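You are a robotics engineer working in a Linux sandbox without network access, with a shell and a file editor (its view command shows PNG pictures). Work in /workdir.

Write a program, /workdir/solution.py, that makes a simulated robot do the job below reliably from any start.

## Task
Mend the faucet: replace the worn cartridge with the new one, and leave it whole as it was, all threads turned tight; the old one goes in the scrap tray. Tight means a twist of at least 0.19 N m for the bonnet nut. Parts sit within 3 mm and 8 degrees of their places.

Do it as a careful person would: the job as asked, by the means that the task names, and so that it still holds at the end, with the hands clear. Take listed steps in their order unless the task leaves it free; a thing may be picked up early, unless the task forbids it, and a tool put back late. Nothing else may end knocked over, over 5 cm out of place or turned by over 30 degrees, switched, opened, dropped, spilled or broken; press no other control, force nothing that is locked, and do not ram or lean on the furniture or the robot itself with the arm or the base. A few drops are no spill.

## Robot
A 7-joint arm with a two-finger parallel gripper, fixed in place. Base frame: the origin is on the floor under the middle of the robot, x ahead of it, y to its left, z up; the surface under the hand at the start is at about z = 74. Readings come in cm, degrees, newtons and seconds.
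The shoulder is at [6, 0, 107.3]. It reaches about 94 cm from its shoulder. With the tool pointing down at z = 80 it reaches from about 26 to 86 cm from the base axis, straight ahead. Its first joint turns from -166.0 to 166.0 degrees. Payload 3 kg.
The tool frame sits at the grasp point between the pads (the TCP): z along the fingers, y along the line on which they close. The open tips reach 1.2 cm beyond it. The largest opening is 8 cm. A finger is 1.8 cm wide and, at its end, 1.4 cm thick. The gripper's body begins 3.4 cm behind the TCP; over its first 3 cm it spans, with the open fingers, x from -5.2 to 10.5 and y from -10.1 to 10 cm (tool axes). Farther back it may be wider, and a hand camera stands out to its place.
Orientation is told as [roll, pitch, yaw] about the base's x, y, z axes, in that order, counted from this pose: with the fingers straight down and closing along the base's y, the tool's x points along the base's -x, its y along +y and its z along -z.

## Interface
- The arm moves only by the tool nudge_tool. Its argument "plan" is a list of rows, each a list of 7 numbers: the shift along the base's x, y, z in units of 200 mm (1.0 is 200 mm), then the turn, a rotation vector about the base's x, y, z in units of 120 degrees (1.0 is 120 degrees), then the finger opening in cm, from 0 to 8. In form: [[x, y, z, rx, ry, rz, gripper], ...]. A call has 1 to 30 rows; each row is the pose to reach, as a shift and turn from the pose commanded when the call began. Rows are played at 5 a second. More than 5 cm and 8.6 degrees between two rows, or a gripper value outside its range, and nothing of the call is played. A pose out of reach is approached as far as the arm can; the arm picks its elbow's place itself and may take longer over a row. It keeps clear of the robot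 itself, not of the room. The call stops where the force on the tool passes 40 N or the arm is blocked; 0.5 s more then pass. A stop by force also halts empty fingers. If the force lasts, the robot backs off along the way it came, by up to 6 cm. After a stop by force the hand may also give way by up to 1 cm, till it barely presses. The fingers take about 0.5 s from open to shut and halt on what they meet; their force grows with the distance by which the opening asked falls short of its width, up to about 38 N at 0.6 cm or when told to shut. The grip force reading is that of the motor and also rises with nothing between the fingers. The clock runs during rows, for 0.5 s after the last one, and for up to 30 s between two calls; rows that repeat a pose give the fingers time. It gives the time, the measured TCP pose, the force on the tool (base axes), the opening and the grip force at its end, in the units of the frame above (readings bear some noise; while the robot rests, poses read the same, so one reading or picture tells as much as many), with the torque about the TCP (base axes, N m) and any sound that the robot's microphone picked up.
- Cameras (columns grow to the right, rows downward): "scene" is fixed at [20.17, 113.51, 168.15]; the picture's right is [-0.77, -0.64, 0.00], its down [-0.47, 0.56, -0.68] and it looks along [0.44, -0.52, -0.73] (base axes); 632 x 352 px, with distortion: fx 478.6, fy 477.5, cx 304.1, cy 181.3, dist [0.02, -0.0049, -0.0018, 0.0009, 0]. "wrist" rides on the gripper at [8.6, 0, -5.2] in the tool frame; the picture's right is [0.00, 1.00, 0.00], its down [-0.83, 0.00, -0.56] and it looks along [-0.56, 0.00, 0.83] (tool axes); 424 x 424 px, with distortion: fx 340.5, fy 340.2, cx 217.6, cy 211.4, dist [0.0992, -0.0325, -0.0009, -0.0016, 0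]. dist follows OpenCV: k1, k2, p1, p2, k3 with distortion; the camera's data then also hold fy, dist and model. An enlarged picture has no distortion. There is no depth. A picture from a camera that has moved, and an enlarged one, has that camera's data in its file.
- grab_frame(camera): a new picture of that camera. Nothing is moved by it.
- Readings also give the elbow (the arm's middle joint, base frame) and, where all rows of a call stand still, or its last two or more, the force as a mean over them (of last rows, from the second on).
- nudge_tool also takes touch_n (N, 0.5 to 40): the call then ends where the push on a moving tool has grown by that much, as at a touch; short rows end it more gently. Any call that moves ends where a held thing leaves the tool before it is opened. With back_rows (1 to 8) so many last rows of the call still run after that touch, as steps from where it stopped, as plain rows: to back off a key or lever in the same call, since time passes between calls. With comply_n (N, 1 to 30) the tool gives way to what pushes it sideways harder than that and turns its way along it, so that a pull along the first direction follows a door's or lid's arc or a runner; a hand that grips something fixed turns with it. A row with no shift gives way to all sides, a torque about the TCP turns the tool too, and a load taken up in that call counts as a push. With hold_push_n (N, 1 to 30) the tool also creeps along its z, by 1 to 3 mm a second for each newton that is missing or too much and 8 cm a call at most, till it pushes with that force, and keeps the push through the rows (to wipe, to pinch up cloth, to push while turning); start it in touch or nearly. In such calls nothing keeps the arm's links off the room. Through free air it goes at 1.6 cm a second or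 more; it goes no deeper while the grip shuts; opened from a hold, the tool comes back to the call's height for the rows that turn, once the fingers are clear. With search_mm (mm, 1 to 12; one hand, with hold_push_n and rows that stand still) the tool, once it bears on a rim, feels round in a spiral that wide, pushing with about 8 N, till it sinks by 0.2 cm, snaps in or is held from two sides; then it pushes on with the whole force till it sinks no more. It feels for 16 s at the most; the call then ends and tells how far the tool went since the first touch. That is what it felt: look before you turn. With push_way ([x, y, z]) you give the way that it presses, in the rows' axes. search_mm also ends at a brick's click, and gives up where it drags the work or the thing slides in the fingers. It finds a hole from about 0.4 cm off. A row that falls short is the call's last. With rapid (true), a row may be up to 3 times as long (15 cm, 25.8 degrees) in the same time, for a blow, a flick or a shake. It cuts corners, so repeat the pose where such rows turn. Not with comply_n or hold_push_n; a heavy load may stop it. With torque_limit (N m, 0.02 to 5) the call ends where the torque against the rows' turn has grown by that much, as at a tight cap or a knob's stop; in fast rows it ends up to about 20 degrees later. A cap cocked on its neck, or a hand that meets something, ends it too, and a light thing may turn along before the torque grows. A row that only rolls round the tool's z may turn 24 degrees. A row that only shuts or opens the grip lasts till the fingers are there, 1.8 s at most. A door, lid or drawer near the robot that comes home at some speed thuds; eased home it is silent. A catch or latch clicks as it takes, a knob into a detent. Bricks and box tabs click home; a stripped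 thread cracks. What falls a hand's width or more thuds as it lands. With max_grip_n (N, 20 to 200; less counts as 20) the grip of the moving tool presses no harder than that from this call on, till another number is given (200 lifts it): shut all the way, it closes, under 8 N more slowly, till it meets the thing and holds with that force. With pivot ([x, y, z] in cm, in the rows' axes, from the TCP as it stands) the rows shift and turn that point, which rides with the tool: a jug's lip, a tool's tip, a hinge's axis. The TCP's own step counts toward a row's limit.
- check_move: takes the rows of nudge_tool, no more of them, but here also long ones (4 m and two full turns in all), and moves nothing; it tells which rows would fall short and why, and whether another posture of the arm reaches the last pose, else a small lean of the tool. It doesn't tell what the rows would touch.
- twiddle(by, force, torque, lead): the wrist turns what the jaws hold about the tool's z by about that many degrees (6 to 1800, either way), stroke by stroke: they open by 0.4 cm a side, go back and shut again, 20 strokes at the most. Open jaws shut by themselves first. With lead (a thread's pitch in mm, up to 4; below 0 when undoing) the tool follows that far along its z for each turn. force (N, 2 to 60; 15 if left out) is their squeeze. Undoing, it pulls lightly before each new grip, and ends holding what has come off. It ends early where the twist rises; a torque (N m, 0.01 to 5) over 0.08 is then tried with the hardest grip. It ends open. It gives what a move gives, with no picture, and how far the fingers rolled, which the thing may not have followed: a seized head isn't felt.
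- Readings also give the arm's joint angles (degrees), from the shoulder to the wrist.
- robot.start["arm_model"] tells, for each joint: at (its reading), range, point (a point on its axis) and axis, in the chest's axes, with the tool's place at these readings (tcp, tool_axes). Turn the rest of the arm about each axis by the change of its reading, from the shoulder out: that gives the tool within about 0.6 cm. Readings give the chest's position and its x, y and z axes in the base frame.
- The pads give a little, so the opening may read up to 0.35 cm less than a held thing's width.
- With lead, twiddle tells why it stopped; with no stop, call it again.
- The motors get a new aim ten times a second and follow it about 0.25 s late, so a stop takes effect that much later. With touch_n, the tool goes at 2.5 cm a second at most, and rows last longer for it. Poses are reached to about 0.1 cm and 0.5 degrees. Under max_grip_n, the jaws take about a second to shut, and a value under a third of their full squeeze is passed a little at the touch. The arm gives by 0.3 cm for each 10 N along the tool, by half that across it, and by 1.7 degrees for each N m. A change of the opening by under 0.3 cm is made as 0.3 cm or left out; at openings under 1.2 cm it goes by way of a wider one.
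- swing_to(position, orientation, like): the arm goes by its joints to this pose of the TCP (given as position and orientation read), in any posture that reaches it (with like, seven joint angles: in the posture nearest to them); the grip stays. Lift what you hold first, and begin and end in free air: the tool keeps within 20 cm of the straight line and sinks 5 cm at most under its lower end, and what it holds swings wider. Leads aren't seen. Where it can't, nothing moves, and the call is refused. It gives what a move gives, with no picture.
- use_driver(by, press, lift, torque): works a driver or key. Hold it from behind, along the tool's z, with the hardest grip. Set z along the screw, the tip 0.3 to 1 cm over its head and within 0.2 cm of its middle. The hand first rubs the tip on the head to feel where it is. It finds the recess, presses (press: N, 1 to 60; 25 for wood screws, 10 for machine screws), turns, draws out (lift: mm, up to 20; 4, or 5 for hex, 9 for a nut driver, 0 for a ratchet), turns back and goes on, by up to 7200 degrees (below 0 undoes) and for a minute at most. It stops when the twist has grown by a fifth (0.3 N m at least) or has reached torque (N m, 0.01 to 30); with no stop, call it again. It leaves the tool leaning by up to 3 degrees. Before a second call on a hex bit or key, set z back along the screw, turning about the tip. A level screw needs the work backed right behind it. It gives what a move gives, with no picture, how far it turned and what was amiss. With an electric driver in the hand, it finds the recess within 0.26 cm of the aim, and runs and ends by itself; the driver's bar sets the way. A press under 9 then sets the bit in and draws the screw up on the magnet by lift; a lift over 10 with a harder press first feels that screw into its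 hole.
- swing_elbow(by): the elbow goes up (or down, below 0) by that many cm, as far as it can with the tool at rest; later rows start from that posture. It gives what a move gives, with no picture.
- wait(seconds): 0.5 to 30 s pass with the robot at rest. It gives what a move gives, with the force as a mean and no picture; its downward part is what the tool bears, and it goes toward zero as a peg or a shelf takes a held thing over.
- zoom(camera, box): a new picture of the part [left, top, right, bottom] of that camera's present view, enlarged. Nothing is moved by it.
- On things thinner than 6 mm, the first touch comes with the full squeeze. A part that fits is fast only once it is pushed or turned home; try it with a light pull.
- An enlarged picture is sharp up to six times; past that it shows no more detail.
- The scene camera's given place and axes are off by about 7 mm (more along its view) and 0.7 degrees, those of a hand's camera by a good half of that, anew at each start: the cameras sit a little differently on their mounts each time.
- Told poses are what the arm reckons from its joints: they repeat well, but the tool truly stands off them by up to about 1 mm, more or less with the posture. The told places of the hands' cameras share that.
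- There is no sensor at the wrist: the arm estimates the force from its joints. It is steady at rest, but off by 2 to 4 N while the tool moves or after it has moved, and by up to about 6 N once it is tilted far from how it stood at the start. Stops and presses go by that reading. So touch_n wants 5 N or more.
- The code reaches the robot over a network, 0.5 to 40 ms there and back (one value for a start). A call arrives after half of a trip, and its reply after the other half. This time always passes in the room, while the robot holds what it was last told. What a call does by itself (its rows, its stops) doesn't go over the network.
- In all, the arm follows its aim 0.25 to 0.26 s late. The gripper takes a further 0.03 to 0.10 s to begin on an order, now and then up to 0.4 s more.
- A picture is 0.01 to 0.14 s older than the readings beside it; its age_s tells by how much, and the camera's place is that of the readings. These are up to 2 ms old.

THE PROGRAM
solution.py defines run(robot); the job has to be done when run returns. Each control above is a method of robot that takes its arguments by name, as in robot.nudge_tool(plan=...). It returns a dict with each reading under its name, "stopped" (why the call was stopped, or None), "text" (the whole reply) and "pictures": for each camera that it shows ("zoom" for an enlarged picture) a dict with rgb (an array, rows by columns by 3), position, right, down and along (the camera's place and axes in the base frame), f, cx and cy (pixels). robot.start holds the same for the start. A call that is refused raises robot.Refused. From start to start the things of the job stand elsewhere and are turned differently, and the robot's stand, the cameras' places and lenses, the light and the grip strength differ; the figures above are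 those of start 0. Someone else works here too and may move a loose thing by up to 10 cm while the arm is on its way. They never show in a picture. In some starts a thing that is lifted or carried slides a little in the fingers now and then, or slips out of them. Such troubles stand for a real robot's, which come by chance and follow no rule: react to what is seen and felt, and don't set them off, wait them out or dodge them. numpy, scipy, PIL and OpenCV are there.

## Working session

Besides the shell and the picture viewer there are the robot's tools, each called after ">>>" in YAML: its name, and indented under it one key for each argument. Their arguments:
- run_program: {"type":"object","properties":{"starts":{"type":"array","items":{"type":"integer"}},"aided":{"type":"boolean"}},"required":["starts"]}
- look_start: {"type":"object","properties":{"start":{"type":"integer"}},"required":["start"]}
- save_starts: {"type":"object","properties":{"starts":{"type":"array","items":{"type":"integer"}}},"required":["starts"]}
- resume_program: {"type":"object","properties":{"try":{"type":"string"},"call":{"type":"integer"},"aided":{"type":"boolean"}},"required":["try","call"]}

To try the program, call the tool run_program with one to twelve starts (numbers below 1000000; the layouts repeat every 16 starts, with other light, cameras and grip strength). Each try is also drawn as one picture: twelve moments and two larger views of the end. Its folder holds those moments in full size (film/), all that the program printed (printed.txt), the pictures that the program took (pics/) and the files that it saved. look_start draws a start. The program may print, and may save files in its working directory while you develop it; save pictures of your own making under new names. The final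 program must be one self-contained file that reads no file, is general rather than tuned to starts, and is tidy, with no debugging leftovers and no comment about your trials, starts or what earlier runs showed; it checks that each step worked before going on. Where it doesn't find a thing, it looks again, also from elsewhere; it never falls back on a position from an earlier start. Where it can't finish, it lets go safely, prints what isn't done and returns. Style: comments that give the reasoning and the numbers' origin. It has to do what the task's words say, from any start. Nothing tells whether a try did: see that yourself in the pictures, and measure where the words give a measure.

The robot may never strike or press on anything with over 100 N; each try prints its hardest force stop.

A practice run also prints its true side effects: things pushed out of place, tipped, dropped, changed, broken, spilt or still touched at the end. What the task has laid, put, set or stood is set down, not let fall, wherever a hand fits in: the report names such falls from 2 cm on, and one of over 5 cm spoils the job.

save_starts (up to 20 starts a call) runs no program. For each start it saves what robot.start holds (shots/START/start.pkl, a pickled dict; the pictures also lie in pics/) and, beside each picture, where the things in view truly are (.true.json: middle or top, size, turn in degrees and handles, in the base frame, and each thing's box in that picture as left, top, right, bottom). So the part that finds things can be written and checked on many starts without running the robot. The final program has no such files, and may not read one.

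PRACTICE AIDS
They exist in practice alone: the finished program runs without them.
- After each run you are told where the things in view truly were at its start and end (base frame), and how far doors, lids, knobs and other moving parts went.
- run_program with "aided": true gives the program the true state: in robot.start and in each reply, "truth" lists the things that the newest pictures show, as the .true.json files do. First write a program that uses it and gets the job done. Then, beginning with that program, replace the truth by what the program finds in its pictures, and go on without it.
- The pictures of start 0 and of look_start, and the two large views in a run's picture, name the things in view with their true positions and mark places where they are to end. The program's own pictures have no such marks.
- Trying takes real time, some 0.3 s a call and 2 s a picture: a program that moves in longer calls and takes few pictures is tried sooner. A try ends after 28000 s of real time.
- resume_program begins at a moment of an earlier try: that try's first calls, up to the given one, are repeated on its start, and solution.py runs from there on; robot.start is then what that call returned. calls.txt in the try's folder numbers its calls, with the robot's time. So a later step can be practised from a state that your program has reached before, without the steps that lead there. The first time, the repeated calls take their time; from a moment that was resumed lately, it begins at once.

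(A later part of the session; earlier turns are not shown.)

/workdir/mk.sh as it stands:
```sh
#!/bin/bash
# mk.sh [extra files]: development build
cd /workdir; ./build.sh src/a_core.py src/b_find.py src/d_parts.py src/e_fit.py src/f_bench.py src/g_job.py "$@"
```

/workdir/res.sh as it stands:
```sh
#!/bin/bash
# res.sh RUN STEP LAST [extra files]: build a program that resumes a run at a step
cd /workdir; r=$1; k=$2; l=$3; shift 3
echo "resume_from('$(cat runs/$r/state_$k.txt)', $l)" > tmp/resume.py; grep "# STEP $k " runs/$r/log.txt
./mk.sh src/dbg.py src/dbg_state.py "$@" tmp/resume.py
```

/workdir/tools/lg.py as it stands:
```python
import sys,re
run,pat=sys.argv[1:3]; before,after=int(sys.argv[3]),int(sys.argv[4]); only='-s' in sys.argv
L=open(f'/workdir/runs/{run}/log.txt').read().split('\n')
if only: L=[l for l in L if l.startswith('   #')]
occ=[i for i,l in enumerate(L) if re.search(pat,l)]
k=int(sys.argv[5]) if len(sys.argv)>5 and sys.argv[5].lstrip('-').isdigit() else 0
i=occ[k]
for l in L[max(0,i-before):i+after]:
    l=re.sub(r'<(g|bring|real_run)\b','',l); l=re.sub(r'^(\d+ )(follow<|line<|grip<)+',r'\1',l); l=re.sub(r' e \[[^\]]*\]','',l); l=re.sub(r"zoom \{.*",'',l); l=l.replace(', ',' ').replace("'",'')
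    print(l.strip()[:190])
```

```bash
cd /workdir && sed -n 330,660p src/g_job.py
```

```text
            way = [point - back * axes[:, 2] for back in (0, 4, 8)]
            way.append(at_height(way[-1], max(way[-1][2], bench.level + CRUISE + 5)))
            if not all(arm.reaches(p, axes) for p in way):
                continue
            gap, height = np.min([self.clearances(p, axes, min(width + PLAY, OPEN), boxes, ground) for p in way], 0)
            failures = sum(norm(p - point) < 4 and angle_between(a, axes) < 20 for p, a in self.mishaps)
            effort += 60 * max(1.5 - gap, 0) + 25 * max(width - part.width, 0) + 60 * failures
            if gap > -0.3 and height > 0.6 and effort < least:
                least, grasp = effort, (point, axes, width)
        if grasp is None:
            raise Trouble(f'the hand cannot get at the {part.name}')
        return grasp

    def pick(self, part, pose):
        arm, bench = self.arm, self.bench
        point, axes, width = self.choose_grasp(part, pose)
        on_post = bench.on_post(pose)
        # The tips come level with the part's top when the hand is this far back.
        clear = 1.2 + ((point - placed(pose, part.shape.points)) @ axes[:, 2]).max()
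        arm.opening = min(width + PLAY, OPEN)
        self.travel(point - (clear + 4.5) * axes[:, 2], axes)
        for back in (clear + 0.7, 0):
            if not on_post:
                seen = self.still_there(part, pose)
                point, pose = point + placed(seen, part.shape.middle) - placed(pose, part.shape.middle), seen
            if not self.feel_to(point - back * axes[:, 2], 0.4):
                raise Again(f'the hand met something over the {part.name}')
        if not on_post:
            pose = self.still_there(part, pose)
        hold = squeezed(part, (arm.axes.T @ (pose[0] - arm.p), arm.axes.T @ pose[1]))
        arm.grip(0, max_grip_n=200)
        if not max(min(width, part.width) - 0.5, SHUT) < arm.width < width + 0.5:
            raise Again(f'the fingers missed the {part.name}')
        if part is NUT and self.is_engaged(part, pose):
            self.unscrew()
        self.held, self.hold, self.gripped = part, hold, arm.width
        del bench.poses[part]
        if on_post:
            self.check(arm.line(at_height(arm.aim[0], arm.p[2] + 1.5), step=0.3))
            lowest = placed(self.load_pose(), part.shape.points)[:, 2].min()
            self.rise(max(bench.level + (14.5 if part in (WORN, NEW) else STEM_TOP + 1.5) - lowest, 0))
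        else:
            self.check(arm.line(arm.aim[0] - 6 * axes[:, 2], step=1.5))

    # ---- putting a part somewhere

    def hand_for(self, pose):
        """The hand's pose that gives the held part this pose."""
        axes = pose[1] @ self.hold[1].T
        return pose[0] - axes @ self.hold[0], axes

    def stances(self, part):
        """The axes that leaning the hand can give the held part, the most welcome first: upright,
        else on its side or upside down, from where another grasp can stand it up."""
        ranked = []
        for lean in range(-70, 46, 3):
            axes = hand(self.yaw, lean) @ self.hold[1]
            tilt = tilt_of(axes)
            if tilt < part.steady:
                rank, axes = tilt, righted(axes) if tilt < 4 else axes
            elif part in (RING, LIMIT) and tilt > 180 - part.steady:      # alike on both sides
                rank = 180 - tilt
            elif abs(tilt - 91) < 14 or part is HANDLE:                   # the handle cannot roll away
                rank = abs(tilt - 91) + (0 if part is WORN else 100)
            else:
                rank = 380 - tilt
            lever_slope = abs(axes[2, 0]) if part is HANDLE else 0
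            ranked.append((rank + 0.1 * abs(lean) + 100 * lever_slope, axes))
        return [axes for _, axes in sorted(ranked, key=lambda entry: entry[0])]

    def handy_turn(self, part, axes, spot):
        """By how much to turn a part that is put on a spot, so that its next grasp is easy."""
        bearing = self.arm.bearing(spot)
        if stance_of(axes) == LYING:
            return bearing + 180 - heading(axes[:, 2])
        if part is HANDLE:
            return (self.bench.spout if stance_of(axes) == STANDING else bearing + 90) - heading(axes[:, 0])
        return 0

    def choose_placing(self, part, spots):
        """The pose in which the held part is let go."""
        arm, bench = self.arm, self.bench
        boxes, ground = bench.boxes(), bench.ground()
        spots = sorted(spots, key=lambda spot: sum(norm((p - spot)[:2]) < 8 for p, _ in self.mishaps))
        for stance in self.stances(part):
            lowest = (part.shape.points @ stance.T)[:, 2].min()
            point, tool = self.hand_for((-lowest * UP, stance))
            if min((point + HAND_BODY @ tool.T)[:, 2].min() - 0.4, (point + finger_points(0) @ tool.T)[:, 2].min()) < 0:
                continue
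            for turned, spot in product(sorted(range(-150, 181, 30), key=abs), spots):
                axes = turn('z', self.handy_turn(part, stance, spot) + turned) @ stance
                pose = spot - at_height(axes @ part.shape.middle, lowest), axes
                point, tool = self.hand_for(pose)
                if arm.reaches(point, tool) and arm.reaches(point + (CRUISE + 2) * UP, tool):
                    gap, height = self.clearances(point, tool, min(arm.width + PLAY, OPEN), boxes, ground)
                    if min(gap, height + 0.4, *(box.gap(placed(pose, part.shape.points)).min() for box in boxes)) > 0.7:
                        return pose
        raise Trouble(f'there is no room to put the {part.name}')

    def set_down(self, part, spots):
        """Lowers the held part until it touches, on the first of the spots that will do."""
        self.measure_load()
        point, axes = self.hand_for(self.choose_placing(part, spots))
        self.travel(point + CRUISE * UP, axes)
        self.measure_load()
        pose = self.choose_placing(part, [min(spots, key=lambda spot: norm(spot - self.load_pose()[0])), *spots])
        point, axes = self.hand_for(pose)
        self.travel(point + 5 * UP, axes)
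        if self.feel_to(point + 1.2 * UP, 0.4):
            self.feel_to(point - 1.5 * UP, 0.15)
        if self.arm.p[2] > point[2] + 1:
            self.rise(4)
            raise Again(f'the {part.name} met something on its way down')
        self.let_go()

    def park(self, part):
        self.set_down(part, self.bench.free_spots(8 * along(self.bench.spout) * (part is HANDLE)))

    def scrap(self, part):
        place, axes = self.locate(TRAY)
        spots = place + 0.4 * UP + grid(3, 2, 0, step=1) @ axes.T
        self.set_down(part, spots[np.argsort(norm(spots - place))])

    def lead_in(self, part):
        """From how high over its seat a part is lowered: clear of the stem, or of the faucet's rim."""
        return 2.8 if part is NEW else STEM_TOP + 1.5 - part.seat

    def seating(self, part):
        """The pose in its seat that the hand can give the held part, or None if it is held amiss."""
        arm, bench = self.arm, self.bench
        pinch = placed(self.hold, part.pinch[0] * UP) - [0, 0, part.depth]
        if norm(pinch) > 1.0 or self.hold[1][2, 2] > -0.75 or abs(arm.width - part.width) > 0.5:
            return None
        place, axes = bench.seat(part)
        if not part.period:
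            axes = righted(hand(self.yaw) @ self.hold[1])
        boxes, ground = bench.boxes([p for p, at in bench.poses.items() if bench.on_post(at)])[2:], bench.ground()
        poses = [(place, t @ axes) for t in spins(part.period or 30)]
        for pose in sorted(poses, key=lambda pose: abs(wrap(yaw_and_tilt(self.hand_for(pose)[1])[0] - self.yaw))):
            point, tool = self.hand_for(pose)
            if (arm.reaches(point, tool) and arm.reaches(point + self.lead_in(part) * UP, tool)
                    and min(self.clearances(point, tool, part.width + PLAY, boxes, ground)) > 0.5):
                return pose
        return None

    def insert(self, part):
        """Lowers the held part into its seat. Where it catches, it is tried a little aside."""
        arm = self.arm
        height = self.lead_in(part)
        # The fits leave about 0.05 of play all round, and the lugs 2 degrees.
        misses = [(0, 0), (0, 0)] + [(0.1 * along(side), 0) for side in (0, 180, 90, 270)]
        misses += [(0, spin) for spin in (3, -3, 6, -6) if part.period]
        misses += [(0.2 * along(side), 0) for side in range(0, 360, 45)]
        for attempt, (shift, spin) in enumerate([misses[0]] + misses):
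            self.measure_load()
            seat = self.seating(part)
            if seat is None:
                return self.park(part) if attempt == 0 else self.withdraw(part)
            point, axes = self.hand_for((seat[0] + shift, turn('z', spin) @ seat[1]))
            self.travel(point + height * UP, axes)
            if attempt > 0:
                self.feel_to(point - 0.4 * UP, 0.18)
                if arm.p[2] - point[2] < ENGAGED:
                    return self.let_go()
                height = arm.p[2] - point[2] + 0.5
                self.rise(0.5)
        self.withdraw(part)

    def withdraw(self, part):
        """Takes a part that does not go in off the faucet again, for a new grasp."""
        self.rise(9)
        self.park(part)

    # ---- nut and dome

    def height_in_seat(self, part, pose):
        return pose[0][2] - self.bench.seat(part)[0][2]

    def is_engaged(self, part, pose):
        askew = wrap(heading(pose[1][:, 0]) - heading(self.bench.seat(part)[1][:, 0]), part.period) if part.period else 0
        return (self.bench.on_post(pose) and self.height_in_seat(part, pose) < ENGAGED
                and tilt_of(pose[1]) < 7 and abs(askew) < 7)

    def grip_nut(self, wrist, height, force):
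        """Takes the nut anew, with the wrist at one end of its range."""
        arm, bench = self.arm, self.bench
        arm.grip(NUT.width + PLAY)
        point = bench.seat(NUT)[0] + (height + NUT.pinch[0] + NUT.depth) * UP
        self.check(arm.arc(point, hand(arm.bearing(point) + wrist)))
        arm.grip(0, max_grip_n=force)

    def unscrew(self):
        """Undoes the nut until a light pull lifts it. The thread rises 0.1 in a 240 degree stroke."""
        arm = self.arm
        for stroke in range(10):
            self.grip_nut(-70, min(0.1 * stroke, 0.5), 200)
            self.check(arm.roll(32, step=4) and arm.roll(208, 0.1))
            height = arm.aim[0][2]
            if arm.line(arm.aim[0] + UP, step=0.1, touch_n=TOUCH):
                return
            arm.line(at_height(arm.aim[0], height))
        raise Trouble('the bonnet nut does not come off')

    def release_twist(self):
        """Opens the fingers and tells the twist that they held. The torque reading drifts with the
        arm's posture, so only its change at rest counts."""
        holding = self.arm.torque[2]
        self.arm.grip(NUT.width + PLAY)
        return holding - self.arm.torque[2]

    def tighten(self):
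        """Runs the nut down with a light grip, which slips at about 0.2 N m, then pulls it tight.

        The nut has 16 flats, and the pads carry little twist while they slide off a corner, so
        the strokes end at different places between two corners."""
        arm = self.arm
        for stroke in range(10):
            self.grip_nut(170, max(0.4 - 0.1 * stroke, 0), 20)
            self.check(arm.line(arm.aim[0] - 0.08 * UP) and arm.roll(-240 + 7.5 * (stroke % 3), -0.1))
            if self.release_twist() > 0.17:
                break
        # The twist rises by about 0.1 N m in 6 degrees, so such strokes cannot overshoot by much.
        # A reading is good to 0.05, so two of them have to pass the task's 0.19 by more than that.
        twists = [0.0]
        for wrist in range(120, -60, -6):
            self.grip_nut(wrist, 0, 200)
            self.check(arm.roll(-6, step=3))
            twists = sorted(twists + [self.release_twist()])
            if twists[-2] > 0.28:
                print(f'the bonnet nut holds {twists[-2]:.2f} N m')
                return self.rise(5)
        self.rise(5)
        raise Again('the bonnet nut does not get tight')

    def press_dome(self):
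        """Presses on the dome's flat rim, 1.25 to 1.6 from the axis, with the fingertips until
        it snaps home. That takes up to 25 N, and each step adds 3."""
        arm, bench = self.arm, self.bench
        arm.opening = 2.7
        self.travel(bench.seat(DOME)[0] + 9.5 * UP, hand(self.yaw))
        self.feel_to(arm.aim[0] - 3 * UP, 0.15)
        for _ in range(16):
            if 'snap' in arm.text or arm.force[2] > 31 or not arm.line(arm.aim[0] - 0.2 * UP, step=0.1):
                break
        pressed = 'snap' in arm.text or arm.force[2] > 28
        self.rise(4)
        if not pressed:
            raise Again('the dome was not pressed home')

    # ---- the steps

    def bring(self, part, put, is_there, fasten=None):
        """Handles a part until a look shows that it is where it belongs."""
        self.mishaps = []
        for _ in range(12):
            try:
                if not self.held:
                    pose = self.locate(part)
                    # What has merely fallen into its place is taken up again and set down properly.
                    if is_there(part, pose) and not (part in self.fallen and put != self.park):
                        if fasten is None or fasten(part):
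                            return
                        pose = self.bench.poses[part]
                    self.pick(part, pose)
                put(part)
            except Again as mishap:
                print(f'{mishap}; trying again')
                self.mishaps.append((self.arm.p, self.arm.axes))
                self.back_off()
        raise Trouble(f'the {part.name} did not get to its place')

    def back_off(self):
        """Opens empty fingers and draws the hand back from whatever it was near."""
        arm = self.arm
        if not self.held:
            arm.grip(max(arm.opening, arm.width + PLAY))
        arm.line(arm.p - 4 * arm.axes[:, 2] if not self.held else arm.p + UP, arm.axes, step=1.0)

    def fasten(self, part):
        """Makes an engaged part fast. True if it then sits within the task's 0.3, with a margin."""
        if part is NUT:
            self.tighten()
        elif part is DOME:
            self.press_dome()
        pose = self.locate(part) if part in (NUT, DOME) else self.bench.poses[part]
        return self.is_engaged(part, pose) and self.height_in_seat(part, pose) < 0.25

    def is_off(self, part, pose):
        return not self.bench.on_post(pose)

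    def is_scrapped(self, part, pose):
        if not self.is_off(part, pose):
            return False
        self.locate(TRAY)
        return self.bench.in_tray(part, pose)

    def steps(self):
        yield 'find the faucet, the tray and the new cartridge', self.survey
        for part in (HANDLE, DOME, LIMIT, NUT, RING):
            yield f'take off the {part.name}', partial(self.bring, part, self.park, self.is_off)
        yield 'put the worn cartridge in the tray', partial(self.bring, WORN, self.scrap, self.is_scrapped)
        for part in (NEW, RING, NUT, LIMIT, DOME, HANDLE):
            yield f'fit the {part.name}', partial(self.bring, part, self.insert, self.is_engaged, self.fasten)
        yield 'check the tray', partial(self.bring, WORN, self.scrap, self.is_scrapped)

    def stand_clear(self):
        """Puts down whatever is still held, and lifts the hand away from the work."""
        arm = self.arm
        for _ in range(3):
            with suppress(Again, Trouble, self.robot.Refused):
                if self.held:
                    self.park(self.held)
        with suppress(Again, self.robot.Refused):
            if self.bench:
                bearing = arm.bearing(self.bench.foot)
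                self.travel(arm.around(bearing, 42, TABLE + 36), hand(bearing))


def run(robot):
    mender = Mender(robot)
    steps = list(mender.steps())
    try:
        while steps:
            steps[0][1]()
            del steps[0]
        print('the faucet is mended')
    except (Trouble, Again, robot.Refused) as trouble:
        print(f'{trouble}. Not done:', '; '.join(name for name, _ in steps))
    mender.stand_clear()
```

```bash
cd /workdir && ./res.sh 036_start89 9 9; grep "# STEP 9 " runs/036_start84/log.txt runs/036_start73/log.txt runs/036_start83/log.txt; ls runs | tail -15
```

```text
   # STEP 9 call 264
built 1773 lines
runs/036_start84/log.txt:   # STEP 9 call 257
runs/036_start73/log.txt:   # STEP 9 call 282
runs/036_start83/log.txt:   # STEP 9 call 255
034_start80
034_start81
035_start70
036_start73
036_start82
036_start83
036_start84
036_start85
036_start86
036_start87
036_start88
036_start89
036_start90
036_start91
036_start92
```

>>> resume_program:
  try: "036_start89"
  call: 264
  aided: true

```text
start 89: the program ran to its end; ended at 620 s after 79 calls; force stops 0; side effects: none; picture: runs/037_start89/film.png
truly, at the start (base frame, cm): new cartridge middle [68.5, 32.4, 78.1], turned 165.0 degrees; faucet handle middle [61.4, 45.0, 93.2], turned -90.0 degrees; trim dome middle [65.0, 45.0, 88.7], turned -90.0 degrees; scrap tray top [66.0, 12.0, 74.4], turned -90.0 degrees
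truly, at the end (base frame, cm): new cartridge middle [65.0, 45.0, 89.8], turned -92.0 degrees; pressure ring middle [65.1, 45.0, 89.5], turned -93.0 degrees; limit ring middle [37.8, 42.0, 74.4], turned -90.0 degrees; faucet handle middle [48.2, 28.0, 75.3], turned -90.0 degrees; bonnet nut middle [65.0, 45.0, 88.0], turned -177.0 degrees; trim dome middle [43.9, 58.0, 77.2], turned -90.0 degrees; worn cartridge middle [66.0, 11.9, 78.5], turned -90.0 degrees; scrap tray top [66.0, 12.0, 74.4], turned -90.0 degrees
the bonnet nut holds 0.34 N m
the faucet is mended
```

```bash
cd /workdir && ls runs | tail -3 && grep -n -i "twist" runs/037_start89/log.txt | head -40; cat src/dbg.py; ./res.sh 036_start84 9 9
```

```text
036_start91
036_start92
037_start89
57:294 grip<release_twist<g<tighten<fasten<bring<one  t 509.7 p [65.09, 44.9, 90.82] o [0.0, 0.2, -32.8] e [ 0.   -0.04 -0.03] F [-1.2, 1.1, 0.0] Tz -0.11 w 7.02 0.0 J [35, 45, 3, 75, -2, 60, 71]  
58:   # release_twist -0.02
68:302 grip<release_twist<g<tighten<fasten<bring<one  t 529.8 p [65.03, 44.95, 90.74] o [0.0, -0.1, -25.5] e [-0.06  0.02 -0.01] F [-0.3, 1.0, 0.1] Tz -0.07 w 6.98 0.0 J [34, 45, 4, 76, -4, 60, 64]  
69:   # release_twist 0.08
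79:310 grip<release_twist<g<tighten<fasten<bring<one  t 549.5 p [65.09, 44.88, 90.66] o [-0.1, 0.2, -17.8] e [ 0.   -0.06  0.01] F [-0.7, 1.5, -0.7] Tz -0.08 w 7.02 0.0 J [33, 45, 6, 75, -5, 60, 57]  
80:   # release_twist 0.01
90:318 grip<release_twist<g<tighten<fasten<bring<one  t 569.3 p [65.11, 44.89, 90.52] o [0.1, -0.3, -32.9] e [ 0.03 -0.06 -0.02] F [-1.0, -0.3, 1.4] Tz -0.02 w 7.06 0.0 J [34, 45, 4, 76, -4, 59, 72]  
91:   # release_twist -0.03
103:326 grip<release_twist<g<tighten<fasten<bring<one  t 589.5 p [65.12, 44.95, 90.52] o [0.0, -0.1, -25.4] e [0.03 0.01 0.07] F [-0.1, 0.7, 3.1] Tz -0.09 w 7.02 0.2 J [34, 45, 4, 76, -3, 59, 64]  
104:   # release_twist 0.21
111:332 grip<release_twist<g<tighten<fasten<bring<one  t 600.3 p [65.06, 44.95, 90.68] o [0.1, -0.2, 151.3] e [-0.01  0.02  0.04] F [-0.9, 0.6, -0.3] Tz -0.16 w 6.98 0.1 J [14, 51, 34, 74, -29, 64, -100]  
112:   # release_twist 0.46
117:337 grip<release_twist<g<tighten<fasten<bring<one  t 606.2 p [65.08, 44.9, 90.67] o [0.0, -0.2, 145.1] e [ 0.01 -0.03  0.03] F [-0.4, 0.2, 0.2] Tz 0.06 w 6.98 0.1 J [14, 50, 33, 74, -28, 63, -95]  
118:   # release_twist 0.34


# ======================= development hooks (not part of the final program)
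import pickle, sys, time, traceback
np.set_printoptions(precision=2, suppress=True, linewidth=170)
LOG = open('log.txt', 'w'); REC = []; TRUTH = {}; NOTES = {}
def dbg(*a):
    print(*a, file=LOG); LOG.flush()
def where():
    names = []
    f = sys._getframe(2)
    while f and len(names) < 7:
        n = f.f_code.co_name
        if n in ('run', 'real_run', '<module>'): break
        if n not in ('play', 'call', 'view', '<lambda>', '<genexpr>', '<listcomp>'): names.append(n)
        f = f.f_back
    return '<'.join(names)
class Spy:
    def __init__(s, robot):
        s._r = robot; s.start = robot.start; s.Refused = robot.Refused; s.n = 0; s.truth(robot.start)
    def truth(s, r):
        for t in r.get('truth', []):
            if 'centre' in t:
                if TRUTH.get(t['name']) != t: dbg('         T', t['name'], t['centre'], 'yaw', t['yaw'], 'tilt', t['tilt'])
                TRUTH[t['name']] = t
    def __getattr__(s, name):
        def call(**kw):
            r = getattr(s._r, name)(**kw); s.n += 1
            o = {k: v for k, v in kw.items() if k != 'plan'}
            if 'position' in r:
                known = ('t:','position:','orientation:','contact_force:','wrist_torque:','grip_width:','grasp_force:','joint angles:','elbow:','chest ','joints allow','stops so far','stopped in row','mean force')
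                ex = [l[:110] for l in r['text'].split('\n') if not l.startswith(known)]
                dbg(s.n, where(), o or '', 't', r['t'], 'p', r['position'], 'o', r['orientation'], 'e', (np.round(np.array(r['position'])-(ARM[0].aim[0]+20*np.array(kw['plan'][-1][:3])),2) if 'plan' in kw else ''), 'F', r['contact_force'], 'Tz', r['wrist_torque'][2], 'w', r['grip_width'], r['grasp_force'], 'J', [round(j) for j in r['joint angles']], ('STOP ' + r['stopped'][:75]) if r['stopped'] else '', ' | '.join(ex))
            else:
                dbg(s.n, where(), name, o)
            s.truth(r); s.last = r
            return r
        return call
_view = Eye.view
def _rec_view(self, picture):
    v = _view(self, picture); v.n = self.robot.n
    REC.append(dict(n=v.n, tag=NOTES.get('tag', ''), where=where(), png=cv2.imencode('.png', v.rgb)[1].tobytes(), f=v.f, centre=v.centre, origin=v.origin, axes=v.axes, tool=v.tool,
                    width=self.arm.width, truth=self.robot.last.get('truth'), mount=(self.offset, self.axes)))
    return v
Eye.view = _rec_view
ARM = []
_init = Arm.__init__
def _i(self, robot): _init(self, robot); ARM.append(self)
Arm.__init__ = _i
NAME = {'handle': 'faucet handle', 'dome': 'trim dome'}
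def _err(part, pose):
    t = TRUTH.get(NAME.get(part.name, part.name))
    c = placed(pose, part.shape.middle + ([3.6, 0, 0] if part is HANDLE else 0))
    s = 'at %s tilt %.1f yaw %.1f' % (c, tilt_of(pose[1]), heading(pose[1][:, 0]))
    return s if t is None else s + ' err %s tilt %s' % (c - t['centre'], t['tilt'])
def _wrap(name, show):
    f = getattr(Mender, name)
    def g(self, *a):
        if a and isinstance(a[0], Part): NOTES['tag'] = name + ':' + a[0].name
        elif self.held: NOTES['tag'] = name + ':' + self.held.name
        r = f(self, *a); dbg('   #', name, show(self, a, r)); return r
    setattr(Mender, name, g)
def _seen(self, a, r):
    REC[-1]['info'] = (a[0].name, r[0], r[1]); return '%s %.2f %s' % (a[0].name, r[1], _err(a[0], r[0]))
_wrap('look_at', _seen); _wrap('look_on_post', _seen); _wrap('look_again', _seen)
_LAST = [0]
_rec = recognise
def recognise(*a, **k):
    r = _rec(*a, **k); _LAST.append(r[1]); return r
_wrap('measure_load', lambda s, a, r: _seen(s, (s.held,), (s.load_pose(), max(_LAST[-2:]))) + ' pinch %s %.2f/%.2f' % (placed(s.hold, s.held.pinch[0]*UP) - [0, 0, s.held.depth], *_LAST[-2:]))
_wrap('choose_grasp', lambda s, a, r: '%s %s yaw %.0f tilt %s' % (a[0].name, r[0], *yaw_and_tilt(r[1])) + ' w %.2f' % r[2])
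_wrap('choose_placing', lambda s, a, r: '%s %s tilt %.0f hand yaw %.0f tilt %s' % (a[0].name, r[0], tilt_of(r[1]), *yaw_and_tilt(s.hand_for(r)[1])))
_wrap('release_twist', lambda s, a, r: '%.2f' % r)
def _surveyed(s, a, r):
    NOTES.update(bare=s.bench.bare, shoulder=s.arm.shoulder, F=s.bench.foot, psi=s.yaw, wood=s.bench.wood); return '%s spout %.1f mount %s' % (s.bench.foot, s.bench.spout, s.eye.offset - s.eye.told[0])
_wrap('survey', _surveyed)
_print = print
def print(*a, **k):
    _print(*a, **k)
    if 'file' not in k: dbg('   # PRINT', *a)
real_run = run
def run(robot):
    spy = Spy(robot); t0 = time.process_time()
    try:
        real_run(spy)
    except Exception:
        traceback.print_exc(file=LOG); print(traceback.format_exc()[-600:])
    finally:
        dbg('cpu', time.process_time() - t0)
        pickle.dump(dict(views=REC, notes=NOTES), open('rec.pkl', 'wb')); LOG.flush()
   # STEP 9 call 257
built 1773 lines
```

>>> resume_program:
  try: "036_start84"
  call: 257
  aided: true

```text
start 84: the program ran to its end; ended at 605 s after 84 calls; force stops 0; side effects: none; picture: runs/038_start84/film.png
truly, at the start (base frame, cm): new cartridge middle [75.0, 35.0, 78.1], turned 143.0 degrees; faucet handle middle [61.4, 45.0, 93.2], turned -90.0 degrees; trim dome middle [65.0, 45.0, 88.7], turned -90.0 degrees; scrap tray top [66.0, 12.0, 74.4], turned -90.0 degrees; scrap tray middle [66.0, 12.0, 75.5], turned -90.0 degrees
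truly, at the end (base frame, cm): new cartridge middle [65.0, 45.0, 89.8], turned 89.0 degrees; pressure ring middle [65.1, 45.0, 89.5], turned -100.0 degrees; limit ring middle [40.0, 36.0, 74.4], turned -105.0 degrees; faucet handle middle [52.3, 28.0, 75.3], turned -90.0 degrees; bonnet nut middle [65.0, 45.0, 88.0], turned -177.0 degrees; trim dome middle [44.0, 58.0, 77.2], turned -90.0 degrees; worn cartridge middle [66.1, 11.9, 78.5], turned -90.0 degrees; scrap tray top [66.0, 12.0, 74.4], turned -90.0 degrees
the bonnet nut holds 0.38 N m
the faucet is mended
```

```bash
cd /workdir && grep "# release_twist" runs/038_start84/log.txt | tr '\n' ' '; ./res.sh 036_start73 9 9; python tools/lg.py 2>&1 | head -5; cat tmp/b4.py; cat tools/rec.py
```

```text
   # release_twist 0.09    # release_twist -0.02    # release_twist 0.07    # release_twist -0.16    # release_twist 0.25    # release_twist 0.38    # release_twist 0.25    # release_twist 0.54    # STEP 9 call 282
built 1773 lines
Traceback (most recent call last):
  File "/workdir/tools/lg.py", line 2, in <module>
    run,pat=sys.argv[1:3]; before,after=int(sys.argv[3]),int(sys.argv[4]); only='-s' in sys.argv
    ^^^^^^^
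ValueError: not enough values to unpack (expected 2, got 0)
exec(open('/workdir/tools/rec.py').read())
import time
m,V=mender_at('034_start70',9,400); v=[v for v in V if v.info][-1]; part=PT[v.info[0]]; pose=v.info[1]; arm,bench=m.arm,m.bench
print(part.name,pose[0]); t=time.time()
point,axes,w=m.choose_grasp(part,pose); print(point,yaw_and_tilt(axes),w,time.time()-t)
import pickle,glob,sys
_src=''.join(open('/workdir/src/'+f).read() for f in ('a_core.py','b_find.py'))
import os
for f in ('d_parts.py','e_fit.py','f_bench.py','g_job.py'):
    if os.path.exists('/workdir/src/'+f): _src+=open('/workdir/src/'+f).read()
exec(_src)
np.set_printoptions(precision=2,suppress=True,linewidth=170)
def load(run):
    d=pickle.load(open(f'/workdir/runs/{run}/rec.pkl','rb')); out=[]
    for r in d['views']:
        v=View(dict(rgb=cv2.imdecode(np.frombuffer(r['png'],'u1'),1),f=r['f'],cx=r['centre'][0],cy=r['centre'][1]),r['origin'],r['axes'])
        v.tool=r['tool']; v.n=r['n']; v.tag=r['tag']; v.where=r['where']; v.width=r['width']; v.run=run
        v.info=r.get('info'); v.truth={t['name']:t for t in (r['truth'] or []) if 'centre' in t}; out.append(v)
    return out,d['notes']
def runs(*pats): return [p.split('/')[-1] for pat in pats for p in sorted(glob.glob('/workdir/runs/'+pat))]
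def sheet(ims,cols,cell,out='/workdir/tmp/m.png',labels=None):
    rows=(len(ims)+cols-1)//cols; h=int(cell*ims[0].shape[0]/ims[0].shape[1]); M=np.zeros((rows*h,cols*cell,3),'u1')
    for k,im in enumerate(ims):
        t=cv2.resize(np.ascontiguousarray(im),(cell,h),interpolation=cv2.INTER_AREA if im.shape[1]>cell else cv2.INTER_CUBIC)
        if labels: cv2.putText(t,str(labels[k]),(3,13),0,.42,(0,0,0),3); cv2.putText(t,str(labels[k]),(3,13),0,.42,(255,255,0),1)
        M[k//cols*h:k//cols*h+h,k%cols*cell:k%cols*cell+cell]=t
    cv2.imwrite(out,M[...,::-1])
def draw(v,shape,pose,S=420):
    k=S/v.rgb.shape[1]; im=cv2.resize(v.rgb,None,fx=k,fy=k,interpolation=cv2.INTER_CUBIC)
    pts,nr,off,sure=match_edges(v,shape,pose,0.05)
    for p,s in zip(v.project(placed(pose,pts)),sure): cv2.circle(im,tuple(((p+.5)*k-.5).round().astype(int).tolist()),1,(0,255,0) if s>.5 else (255,0,0),-1)
    return im
PT={p.name:p for p in (HANDLE,DOME,LIMIT,NUT,RING,WORN,NEW,TRAY)}
def mender_at(run,k,upto):
    import base64,zlib
    s=pickle.loads(zlib.decompress(base64.b64decode(open(f'/workdir/runs/{run}/state_{k}.txt').read())))
    m=Mender.__new__(Mender); m.arm=Arm.__new__(Arm); vars(m.arm).update(s['arm']); m.eye=Eye.__new__(Eye); vars(m.eye).update(s['eye'],arm=m.arm)
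    b=m.bench=Bench.__new__(Bench); vars(b).update(s['bench']); b.poses={PT[n]:x for n,x in b.poses.items()}
    st=np.arange(-100.,101.); b.cells=at_height(m.arm.shoulder,b.level)+lattice(st,st,[0]).reshape(201,201,3); b.radius=norm((b.cells-m.arm.shoulder)[...,:2])
    m.arm.cramped=False; m.yaw=s['yaw']; m.held=m.hold=None; m.fallen=set(); m.mishaps=[]
    V,N=load(run); V=[v for v in V if s['n']<v.n<=upto]
    for v in V:
        if 'measure' not in v.where: b.see(v)
    return m,V
```

>>> resume_program:
  try: "036_start73"
  call: 282
  aided: true

```text
start 73: the program ran to its end; ended at 680 s after 100 calls; force stops 0; side effects: none; picture: runs/039_start73/film.png
truly, at the start (base frame, cm): new cartridge middle [68.5, 32.4, 78.1], turned 165.0 degrees; faucet handle middle [61.4, 45.0, 93.2], turned -90.0 degrees; trim dome middle [65.0, 45.0, 88.7], turned -90.0 degrees; scrap tray top [66.0, 12.0, 74.4], turned -90.0 degrees
truly, at the end (base frame, cm): new cartridge middle [65.0, 45.0, 89.8], turned -92.0 degrees; pressure ring middle [65.1, 45.0, 89.5], turned -64.0 degrees; limit ring middle [37.6, 42.0, 74.4], turned -90.0 degrees; faucet handle middle [48.2, 28.0, 75.3], turned -90.0 degrees; bonnet nut middle [65.0, 45.0, 88.0], turned -174.0 degrees; trim dome middle [44.0, 58.0, 77.2], turned -89.0 degrees; worn cartridge middle [66.0, 11.9, 78.5], turned -90.0 degrees; scrap tray top [66.0, 12.0, 74.4], turned -90.0 degrees
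the bonnet nut holds 0.43 N m
the faucet is mended
```

```bash
cd /workdir; grep "# release_twist" runs/039_start73/log.txt | tr '\n' ' '; echo; grep -n -E "# (STEP|PRINT|choose_grasp|choose_placing|measure_load|look_at)" runs/036_start86/log.txt | cut -c1-190 | sed -n 1,40p; echo ...; grep -n -E "# (STEP|PRINT|choose_grasp|choose_placing|measure_load|look_at)" runs/036_start86/log.txt | cut -c1-190 | grep -A24 "STEP 12"; cat tmp/b2.py
```

```text
   # release_twist -0.01    # release_twist -0.04    # release_twist 0.15    # release_twist 0.13    # release_twist 0.13    # release_twist 0.15    # release_twist 0.27    # release_twist 0.23    # release_twist 0.53    # release_twist 0.43 
52:   # look_at scrap tray 0.80 at [32.98 71.08 75.48] tilt 0.0 yaw 0.0 err [-0.02  0.08 -0.02] tilt 0
57:   # look_at scrap tray 0.80 at [32.98 71.08 75.48] tilt 0.0 yaw 0.0 err [-0.02  0.08 -0.02] tilt 0
61:   # look_at new cartridge 0.73 at [12.78 78.96 78.04] tilt 0.3 yaw 104.4 err [-0.02  0.06 -0.06] tilt 0
66:   # look_at new cartridge 0.72 at [12.78 78.91 78.06] tilt 0.1 yaw 105.5 err [-0.02  0.01 -0.04] tilt 0
68:   # STEP 1 call 57
72:   # choose_grasp handle [-0.   70.1  93.88] yaw 90 tilt [ 0.  0. -0.] w 3.99
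83:   # measure_load handle 0.72 at [-0.   66.51 96.62] tilt 3.3 yaw -90.5 err [-0.    0.21 -0.08] tilt 3 pinch [-0.    0.01  0.03] 0.72/0.70
84:   # choose_placing handle [15.99 60.01 73.98] tilt 0 hand yaw 90 tilt [-0.11  3.21 -0.  ]
89:   # PRINT the handle slipped out of the fingers; trying again
98:   # look_at handle 0.61 at [25.98 64.17 75.1 ] tilt 178.1 yaw -11.2 err [ 0.08 -0.03 -0.2 ] tilt 180
100:   # look_at handle 0.27 at [ 8.78 67.63 75.47] tilt 82.2 yaw 98.0 err [-17.12   3.43   0.17] tilt 180
102:   # look_at handle 0.14 at [13.31 79.17 75.53] tilt 89.8 yaw 90.4 err [-12.59  14.97   0.23] tilt 180
104:   # look_at handle 0.62 at [25.96 64.18 75.22] tilt 178.4 yaw -9.3 err [ 0.06 -0.02 -0.08] tilt 180
109:   # look_at handle 0.61 at [25.92 64.1  75.25] tilt 178.4 yaw -11.6 err [ 0.02 -0.1  -0.05] tilt 180
110:   # STEP 2 call 82
117:   # choose_grasp dome [ 0.   70.   90.72] yaw 90 tilt [0. 0. 0.] w 5.50
128:   # measure_load dome 0.71 at [-0.01 69.99 98.55] tilt 0.3 yaw -0.0 err [-0.01 -0.01 -0.05] tilt 0 pinch [-0.04  0.    0.02] 0.71/0.71
129:   # choose_placing dome [-16.01  60.01  73.98] tilt 0 hand yaw 90 tilt [-0.1   0.42 -0.  ]
133:   # measure_load dome 0.57 at [-16.01  59.98  87.12] tilt 0.4 yaw -0.0 err [-0.01 -0.02 -0.08] tilt 0 pinch [-0.04  0.01  0.02] 0.57/0.57
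134:   # choose_placing dome [-16.01  60.01  73.98] tilt 0 hand yaw 90 tilt [-0.13  0.54 -0.  ]
149:   # STEP 3 call 101
153:   # choose_grasp limit ring [ 0.02 69.96 92.33] yaw 90 tilt [0. 0. 0.] w 2.27
164:   # measure_load limit ring 0.78 at [ 0.08 70.01 95.86] tilt 0.2 yaw -0.1 err [-0.02  0.11 -0.04] tilt 0 pinch [-0.08 -0.01 -0.05] 0.76/0.78
165:   # choose_placing limit ring [15.99 56.01 73.95] tilt 0 hand yaw 90 tilt [ 0.02  0.15 -0.  ]
169:   # measure_load limit ring 0.80 at [15.97 56.   84.32] tilt 0.1 yaw -0.0 err [-0.03  0.1  -0.08] tilt 0 pinch [-0.09 -0.   -0.05] 0.79/0.80
170:   # choose_placing limit ring [15.99 56.01 73.95] tilt 0 hand yaw 90 tilt [-0.04  0.23  0.  ]
183:   # STEP 4 call 120
187:   # choose_grasp bonnet nut [ 0.   70.02 90.58] yaw 90 tilt [0. 0. 0.] w 4.74
259:   # measure_load bonnet nut 0.76 at [ 0.1  69.92 97.65] tilt 0.4 yaw 175.0 err [ 0.   -0.08 -0.05] tilt 0 pinch [-0.07  0.01  0.03] 0.76/0.75
260:   # choose_placing bonnet nut [11.99 46.01 73.98] tilt 0 hand yaw 90 tilt [ 0.3  -0.29  0.  ]
266:   # measure_load bonnet nut 0.77 at [12.02 46.   86.3 ] tilt 0.5 yaw 0.4 err [0.02 0.   0.  ] tilt 0 pinch [-0.06  0.01  0.03] 0.77/0.77
267:   # choose_placing bonnet nut [11.99 46.01 73.98] tilt 0 hand yaw 90 tilt [ 0.35  0.09 -0.  ]
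282:   # STEP 5 call 183
286:   # choose_grasp pressure ring [ 0.04 69.88 90.57] yaw 90 tilt [0. 0. 0.] w 3.69
297:   # measure_load pressure ring 0.60 at [ 0.03 69.91 95.75] tilt 0.7 yaw -0.0 err [ 0.03 -0.09  0.05] tilt 0 pinch [-0.03 -0.01  0.05] 0.57/0.60
298:   # choose_placing pressure ring [-8.01 44.01 73.95] tilt 0 hand yaw 90 tilt [-0.19 -0.65  0.  ]
302:   # measure_load pressure ring 0.70 at [-7.94 44.01 84.29] tilt 0.2 yaw -0.1 err [ 0.06 -0.09 -0.01] tilt 0 pinch [-0.05  0.    0.07] 0.69/0.70
303:   # choose_placing pressure ring [-8.01 44.01 73.95] tilt 0 hand yaw 90 tilt [-0.07 -0.34  0.  ]
316:   # STEP 6 call 202
320:   # choose_grasp worn cartridge [ 0.04 69.98 90.72] yaw 90 tilt [0. 0. 0.] w 2.40
...
739:   # STEP 12 call 467
743:   # choose_grasp handle [22.27 64.66 76.56] yaw 63 tilt [  0. -25.  -0.] w 4.00
759:   # measure_load handle 0.63 at [24.79 61.89 80.59] tilt 177.8 yaw -11.4 err [-0.01 -0.01 -0.11] tilt 180 pinch [0.24 0.01 0.7 ] 0.58/0.63
761:   # measure_load handle 0.63 at [24.8  61.93 80.6 ] tilt 177.8 yaw -10.7 err [ 0.    0.03 -0.1 ] tilt 180 pinch [0.24 0.01 0.69] 0.63/0.63
762:   # choose_placing handle [16.24 55.34 77.39] tilt 92 hand yaw 80 tilt [ 0. 61. -0.]
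766:   # PRINT the handle slipped out of the fingers; trying again
775:   # look_at handle 0.66 at [25.62 60.26 75.25] tilt 178.9 yaw 12.6 err [ 0.02 -0.04 -0.05] tilt 180
777:   # look_at handle 0.66 at [25.61 60.25 75.25] tilt 178.9 yaw 12.6 err [ 0.01 -0.05 -0.05] tilt 180
779:   # look_at handle 0.18 at [ 9.6  67.64 75.56] tilt 89.8 yaw 92.1 err [-16.     7.34   0.26] tilt 180
781:   # look_at handle 0.23 at [31.11 69.95 75.73] tilt 179.9 yaw 48.4 err [5.51 9.65 0.43] tilt 180
786:   # look_at handle 0.55 at [25.57 60.28 75.29] tilt 179.1 yaw 12.2 err [-0.03 -0.02 -0.01] tilt 180
787:   # choose_grasp handle [22.11 59.28 76.62] yaw 102 tilt [  0. -25.   0.] w 4.01
802:   # measure_load handle 0.62 at [26.13 57.94 80.65] tilt 178.1 yaw 13.6 err [ 0.03  0.04 -0.05] tilt 180 pinch [0.29 0.   0.71] 0.62/0.53
805:   # measure_load handle 0.61 at [26.12 57.98 80.63] tilt 177.7 yaw 13.8 err [ 0.02  0.08 -0.07] tilt 180 pinch [ 0.27 -0.    0.73] 0.61/0.61
806:   # choose_placing handle [16.24 53.32 76.37] tilt 101 hand yaw 79 tilt [-0. 52.  0.]
810:   # measure_load handle 0.64 at [19.56 51.37 85.92] tilt 100.6 yaw -10.1 err [-0.04 -0.03 -0.18] tilt 103 pinch [0.26 0.01 0.74] 0.61/0.64
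811:   # choose_placing handle [16.24 53.32 76.37] tilt 101 hand yaw 79 tilt [-0. 52.  0.]
829:   # look_at handle 0.25 at [19.83 52.23 75.54] tilt 90.2 yaw -1.4 err [-0.17  0.63 -0.06] tilt 90
831:   # look_at handle 0.23 at [ 7.45 72.76 75.54] tilt 89.9 yaw 98.5 err [-12.55  21.16  -0.06] tilt 90
833:   # look_at handle 0.51 at [20.1  51.79 75.23] tilt 91.8 yaw -14.9 err [ 0.1   0.19 -0.37] tilt 90
835:   # look_at handle 0.24 at [31.66 70.62 75.76] tilt 179.5 yaw 63.1 err [11.66 19.02  0.16] tilt 90
840:   # look_at handle 0.50 at [20.01 51.59 75.52] tilt 91.7 yaw -13.5 err [ 0.01 -0.01 -0.08] tilt 90
841:   # choose_grasp handle [16.67 52.95 76.55] yaw 76 tilt [ -0. -20.  -0.] w 4.01
856:   # measure_load handle 0.37 at [19.01 49.82 81.34] tilt 99.3 yaw -11.0 err [-0.49  0.22  0.14] tilt 90 pinch [ 0.69  0.56 -0.51] 0.37/0.29
858:   # measure_load handle 0.36 at [19.01 49.82 81.33] tilt 99.4 yaw -11.0 err [-0.49  0.22  0.13] tilt 90 pinch [ 0.69  0.55 -0.49] 0.36/0.23
exec(open('/workdir/tools/rec.py').read())
import time
for run,k,n in (('030_start62',1,81),('030_start62',1,86),('030_start62',7,899),('030_start49',7,561),('030_start48',1,82),('030_start58',1,114),('030_start55',7,661),('030_start51',1,161),('030_start51',1,84),('030_start58',1,59),('030_start58',7,640)):
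    m,V=mender_at(run,k,n); v=[v for v in V if v.info][-1]; part=PT[v.info[0]]; pose=v.info[1]; arm,bench=m.arm,m.bench
    t0=time.time(); print(run,part.name,v.n,pose[0],'t%.0f'%tilt_of(pose[1]),end=' ')
    try:
        point,axes,w=m.choose_grasp(part,pose); print('wrist %.0f'%arm.wrist_turn(point,axes),yaw_and_tilt(axes)[1].round(),'w %.2f'%w,'%.1fs'%(time.time()-t0),end=' ')
        m.held=part; m.hold=squeezed(part,(axes.T@(pose[0]-point),axes.T@pose[1])); arm.width=w; bench.poses.pop(part,None)
        p=m.choose_placing(part,bench.free_spots(0*UP)); pt,tl=m.hand_for(p); print('-> t%.0f'%tilt_of(p[1]),'wrist %.0f'%arm.wrist_turn(pt,tl),yaw_and_tilt(tl)[1].round(),'%.1fs'%(time.time()-t0))
    except Trouble as e: print(e)
```

```bash
cd /workdir && sed -n '856,$p' runs/036_start86/log.txt | grep -E "# (STEP|PRINT|choose_grasp|choose_placing|measure_load|look_again)" | cut -c1-170 | head -48
```

```text
   # measure_load handle 0.37 at [19.01 49.82 81.34] tilt 99.3 yaw -11.0 err [-0.49  0.22  0.14] tilt 90 pinch [ 0.69  0.56 -0.51] 0.37/0.29
   # measure_load handle 0.36 at [19.01 49.82 81.33] tilt 99.4 yaw -11.0 err [-0.49  0.22  0.13] tilt 90 pinch [ 0.69  0.55 -0.49] 0.36/0.23
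   # choose_placing handle [-16.48  61.28  76.  ] tilt 90 hand yaw 109 tilt [  0. -11.   0.]
   # measure_load handle 0.34 at [-12.68  61.24  85.51] tilt 90.5 yaw 20.2 err [-0.58 -0.06  0.11] tilt 81 pinch [ 0.71  0.54 -0.48] 0.33/0.34
   # choose_placing handle [-16.48  61.28  76.  ] tilt 90 hand yaw 109 tilt [  0. -11.  -0.]
   # look_again handle 0.41 at [-11.88  60.94  75.84] tilt 91.2 yaw 20.4 err [ 0.02 -0.26  0.24] tilt 90
   # choose_grasp handle [-15.48  60.52  76.55] yaw 109 tilt [  0. -15.   0.] w 4.00
   # look_again handle 0.53 at [-11.92  61.19  75.46] tilt 90.9 yaw 19.8 err [-0.02 -0.01 -0.14] tilt 90
   # look_again handle 0.70 at [-11.97  61.27  75.45] tilt 90.4 yaw 20.3 err [-0.07  0.07 -0.15] tilt 90
   # look_again handle 0.78 at [-12.01  61.27  75.5 ] tilt 90.0 yaw 20.5 err [-0.11  0.07 -0.1 ] tilt 90
   # measure_load handle 0.72 at [-11.4   59.78  81.3 ] tilt 90.4 yaw 20.2 err [ 0.    0.08 -0.  ] tilt 90 pinch [ 0.68  0.02 -0.24] 0.70/0.72
   # measure_load handle 0.71 at [-11.4   59.78  81.31] tilt 90.9 yaw 20.2 err [0.   0.08 0.01] tilt 90 pinch [ 0.68  0.03 -0.25] 0.70/0.71
   # choose_placing handle [-16.48  61.28  75.98] tilt 90 hand yaw 109 tilt [ -0. -14.  -0.]
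   # measure_load handle 0.72 at [-12.61  61.23  85.53] tilt 90.3 yaw 20.0 err [-0.01  0.13 -0.07] tilt 89 pinch [ 0.68  0.02 -0.26] 0.72/0.72
   # choose_placing handle [-16.48  61.28  75.98] tilt 90 hand yaw 109 tilt [ -0. -14.  -0.]
   # look_again handle 0.46 at [-12.52  61.08  75.59] tilt 90.9 yaw 19.0 err [ 0.08 -0.12 -0.01] tilt 90
   # choose_grasp handle [-16.1   60.48  76.6 ] yaw 109 tilt [ -0. -15.  -0.] w 4.00
   # look_again handle 0.52 at [-12.56  61.1   75.53] tilt 91.0 yaw 19.2 err [ 0.04 -0.1  -0.07] tilt 90
   # look_again handle 0.67 at [-12.63  61.19  75.47] tilt 90.7 yaw 19.8 err [-0.03 -0.01 -0.13] tilt 90
   # look_again handle 0.77 at [-12.63  61.21  75.51] tilt 90.4 yaw 20.1 err [-0.03  0.01 -0.09] tilt 90
   # measure_load handle 0.70 at [-12.08  59.71  81.31] tilt 90.6 yaw 19.9 err [-0.08  0.11  0.01] tilt 90 pinch [ 0.67  0.02 -0.26] 0.70/0.70
   # measure_load handle 0.70 at [-12.08  59.71  81.31] tilt 91.0 yaw 20.0 err [0.02 0.11 0.01] tilt 90 pinch [ 0.67  0.02 -0.26] 0.70/0.70
   # choose_placing handle [-16.48  61.28  75.98] tilt 90 hand yaw 109 tilt [ -0. -14.  -0.]
   # measure_load handle 0.72 at [-12.69  61.25  85.62] tilt 90.3 yaw 19.9 err [-0.09  0.05  0.02] tilt 89 pinch [ 0.67  0.02 -0.26] 0.72/0.72
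   # choose_placing handle [-16.48  61.28  75.99] tilt 90 hand yaw 109 tilt [ -0. -14.   0.]
   # look_again handle 0.47 at [-12.55  61.08  75.62] tilt 90.9 yaw 18.8 err [ 0.15 -0.12  0.02] tilt 90
   # choose_grasp handle [-16.13  60.49  76.59] yaw 109 tilt [  0. -15.   0.] w 4.00
   # look_again handle 0.53 at [-12.58  61.06  75.57] tilt 91.1 yaw 18.5 err [ 0.12 -0.14 -0.03] tilt 90
   # look_again handle 0.68 at [-12.65  61.23  75.49] tilt 90.7 yaw 20.0 err [ 0.05  0.03 -0.11] tilt 90
   # look_again handle 0.78 at [-12.69  61.26  75.53] tilt 90.2 yaw 20.2 err [ 0.01  0.06 -0.07] tilt 90
   # measure_load handle 0.67 at [-12.1   59.77  81.34] tilt 90.4 yaw 20.0 err [-0.    0.07 -0.06] tilt 90 pinch [ 0.7   0.01 -0.16] 0.65/0.67
   # measure_load handle 0.68 at [-12.11  59.76  81.34] tilt 90.7 yaw 20.3 err [-0.01  0.06 -0.06] tilt 90 pinch [ 0.72  0.01 -0.18] 0.66/0.68
   # choose_placing handle [-16.48  61.28  75.98] tilt 90 hand yaw 108 tilt [  0. -14.   0.]
   # measure_load handle 0.71 at [-12.61  61.3   85.57] tilt 89.8 yaw 20.0 err [-0.01  0.1  -0.03] tilt 89 pinch [ 0.72  0.01 -0.19] 0.71/0.70
   # choose_placing handle [-16.48  61.28  75.98] tilt 90 hand yaw 109 tilt [ -0. -14.   0.]
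   # look_again handle 0.46 at [-12.52  60.96  75.61] tilt 91.1 yaw 18.8 err [ 0.08 -0.14  0.01] tilt 90
   # choose_grasp handle [-16.1   60.37  76.6 ] yaw 109 tilt [ -0. -15.   0.] w 4.00
   # look_again handle 0.52 at [-12.5   60.98  75.58] tilt 91.1 yaw 18.2 err [ 0.1  -0.12 -0.02] tilt 90
   # look_again handle 0.67 at [-12.61  61.12  75.5 ] tilt 90.6 yaw 19.6 err [-0.01  0.02 -0.1 ] tilt 90
   # look_again handle 0.78 at [-12.62  61.11  75.52] tilt 90.3 yaw 19.8 err [-0.02  0.01 -0.08] tilt 90
   # measure_load handle 0.68 at [-12.07  59.58  81.25] tilt 90.8 yaw 19.2 err [-0.07  0.08  0.05] tilt 90 pinch [ 0.72  0.01 -0.18] 0.66/0.68
   # measure_load handle 0.67 at [-12.08  59.59  81.23] tilt 91.1 yaw 19.5 err [-0.08  0.09  0.03] tilt 90 pinch [ 0.72  0.02 -0.19] 0.67/0.67
   # choose_placing handle [-16.48  61.28  75.98] tilt 90 hand yaw 110 tilt [  0. -14.   0.]
   # measure_load handle 0.69 at [-12.63  61.24  85.51] tilt 90.2 yaw 19.7 err [-0.03  0.04  0.01] tilt 89 pinch [ 0.72  0.02 -0.18] 0.69/0.69
   # choose_placing handle [-16.48  61.28  75.98] tilt 90 hand yaw 110 tilt [ -0. -14.   0.]
   # look_again handle 0.45 at [-12.54  61.02  75.66] tilt 91.2 yaw 19.7 err [ 0.06 -0.08  0.06] tilt 90
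   # choose_grasp handle [-16.15  60.41  76.5 ] yaw 110 tilt [ -0. -20.  -0.] w 4.02
   # look_again handle 0.61 at [-12.69  61.24  75.42] tilt 91.0 yaw 20.7 err [-0.09  0.14 -0.18] tilt 90
```

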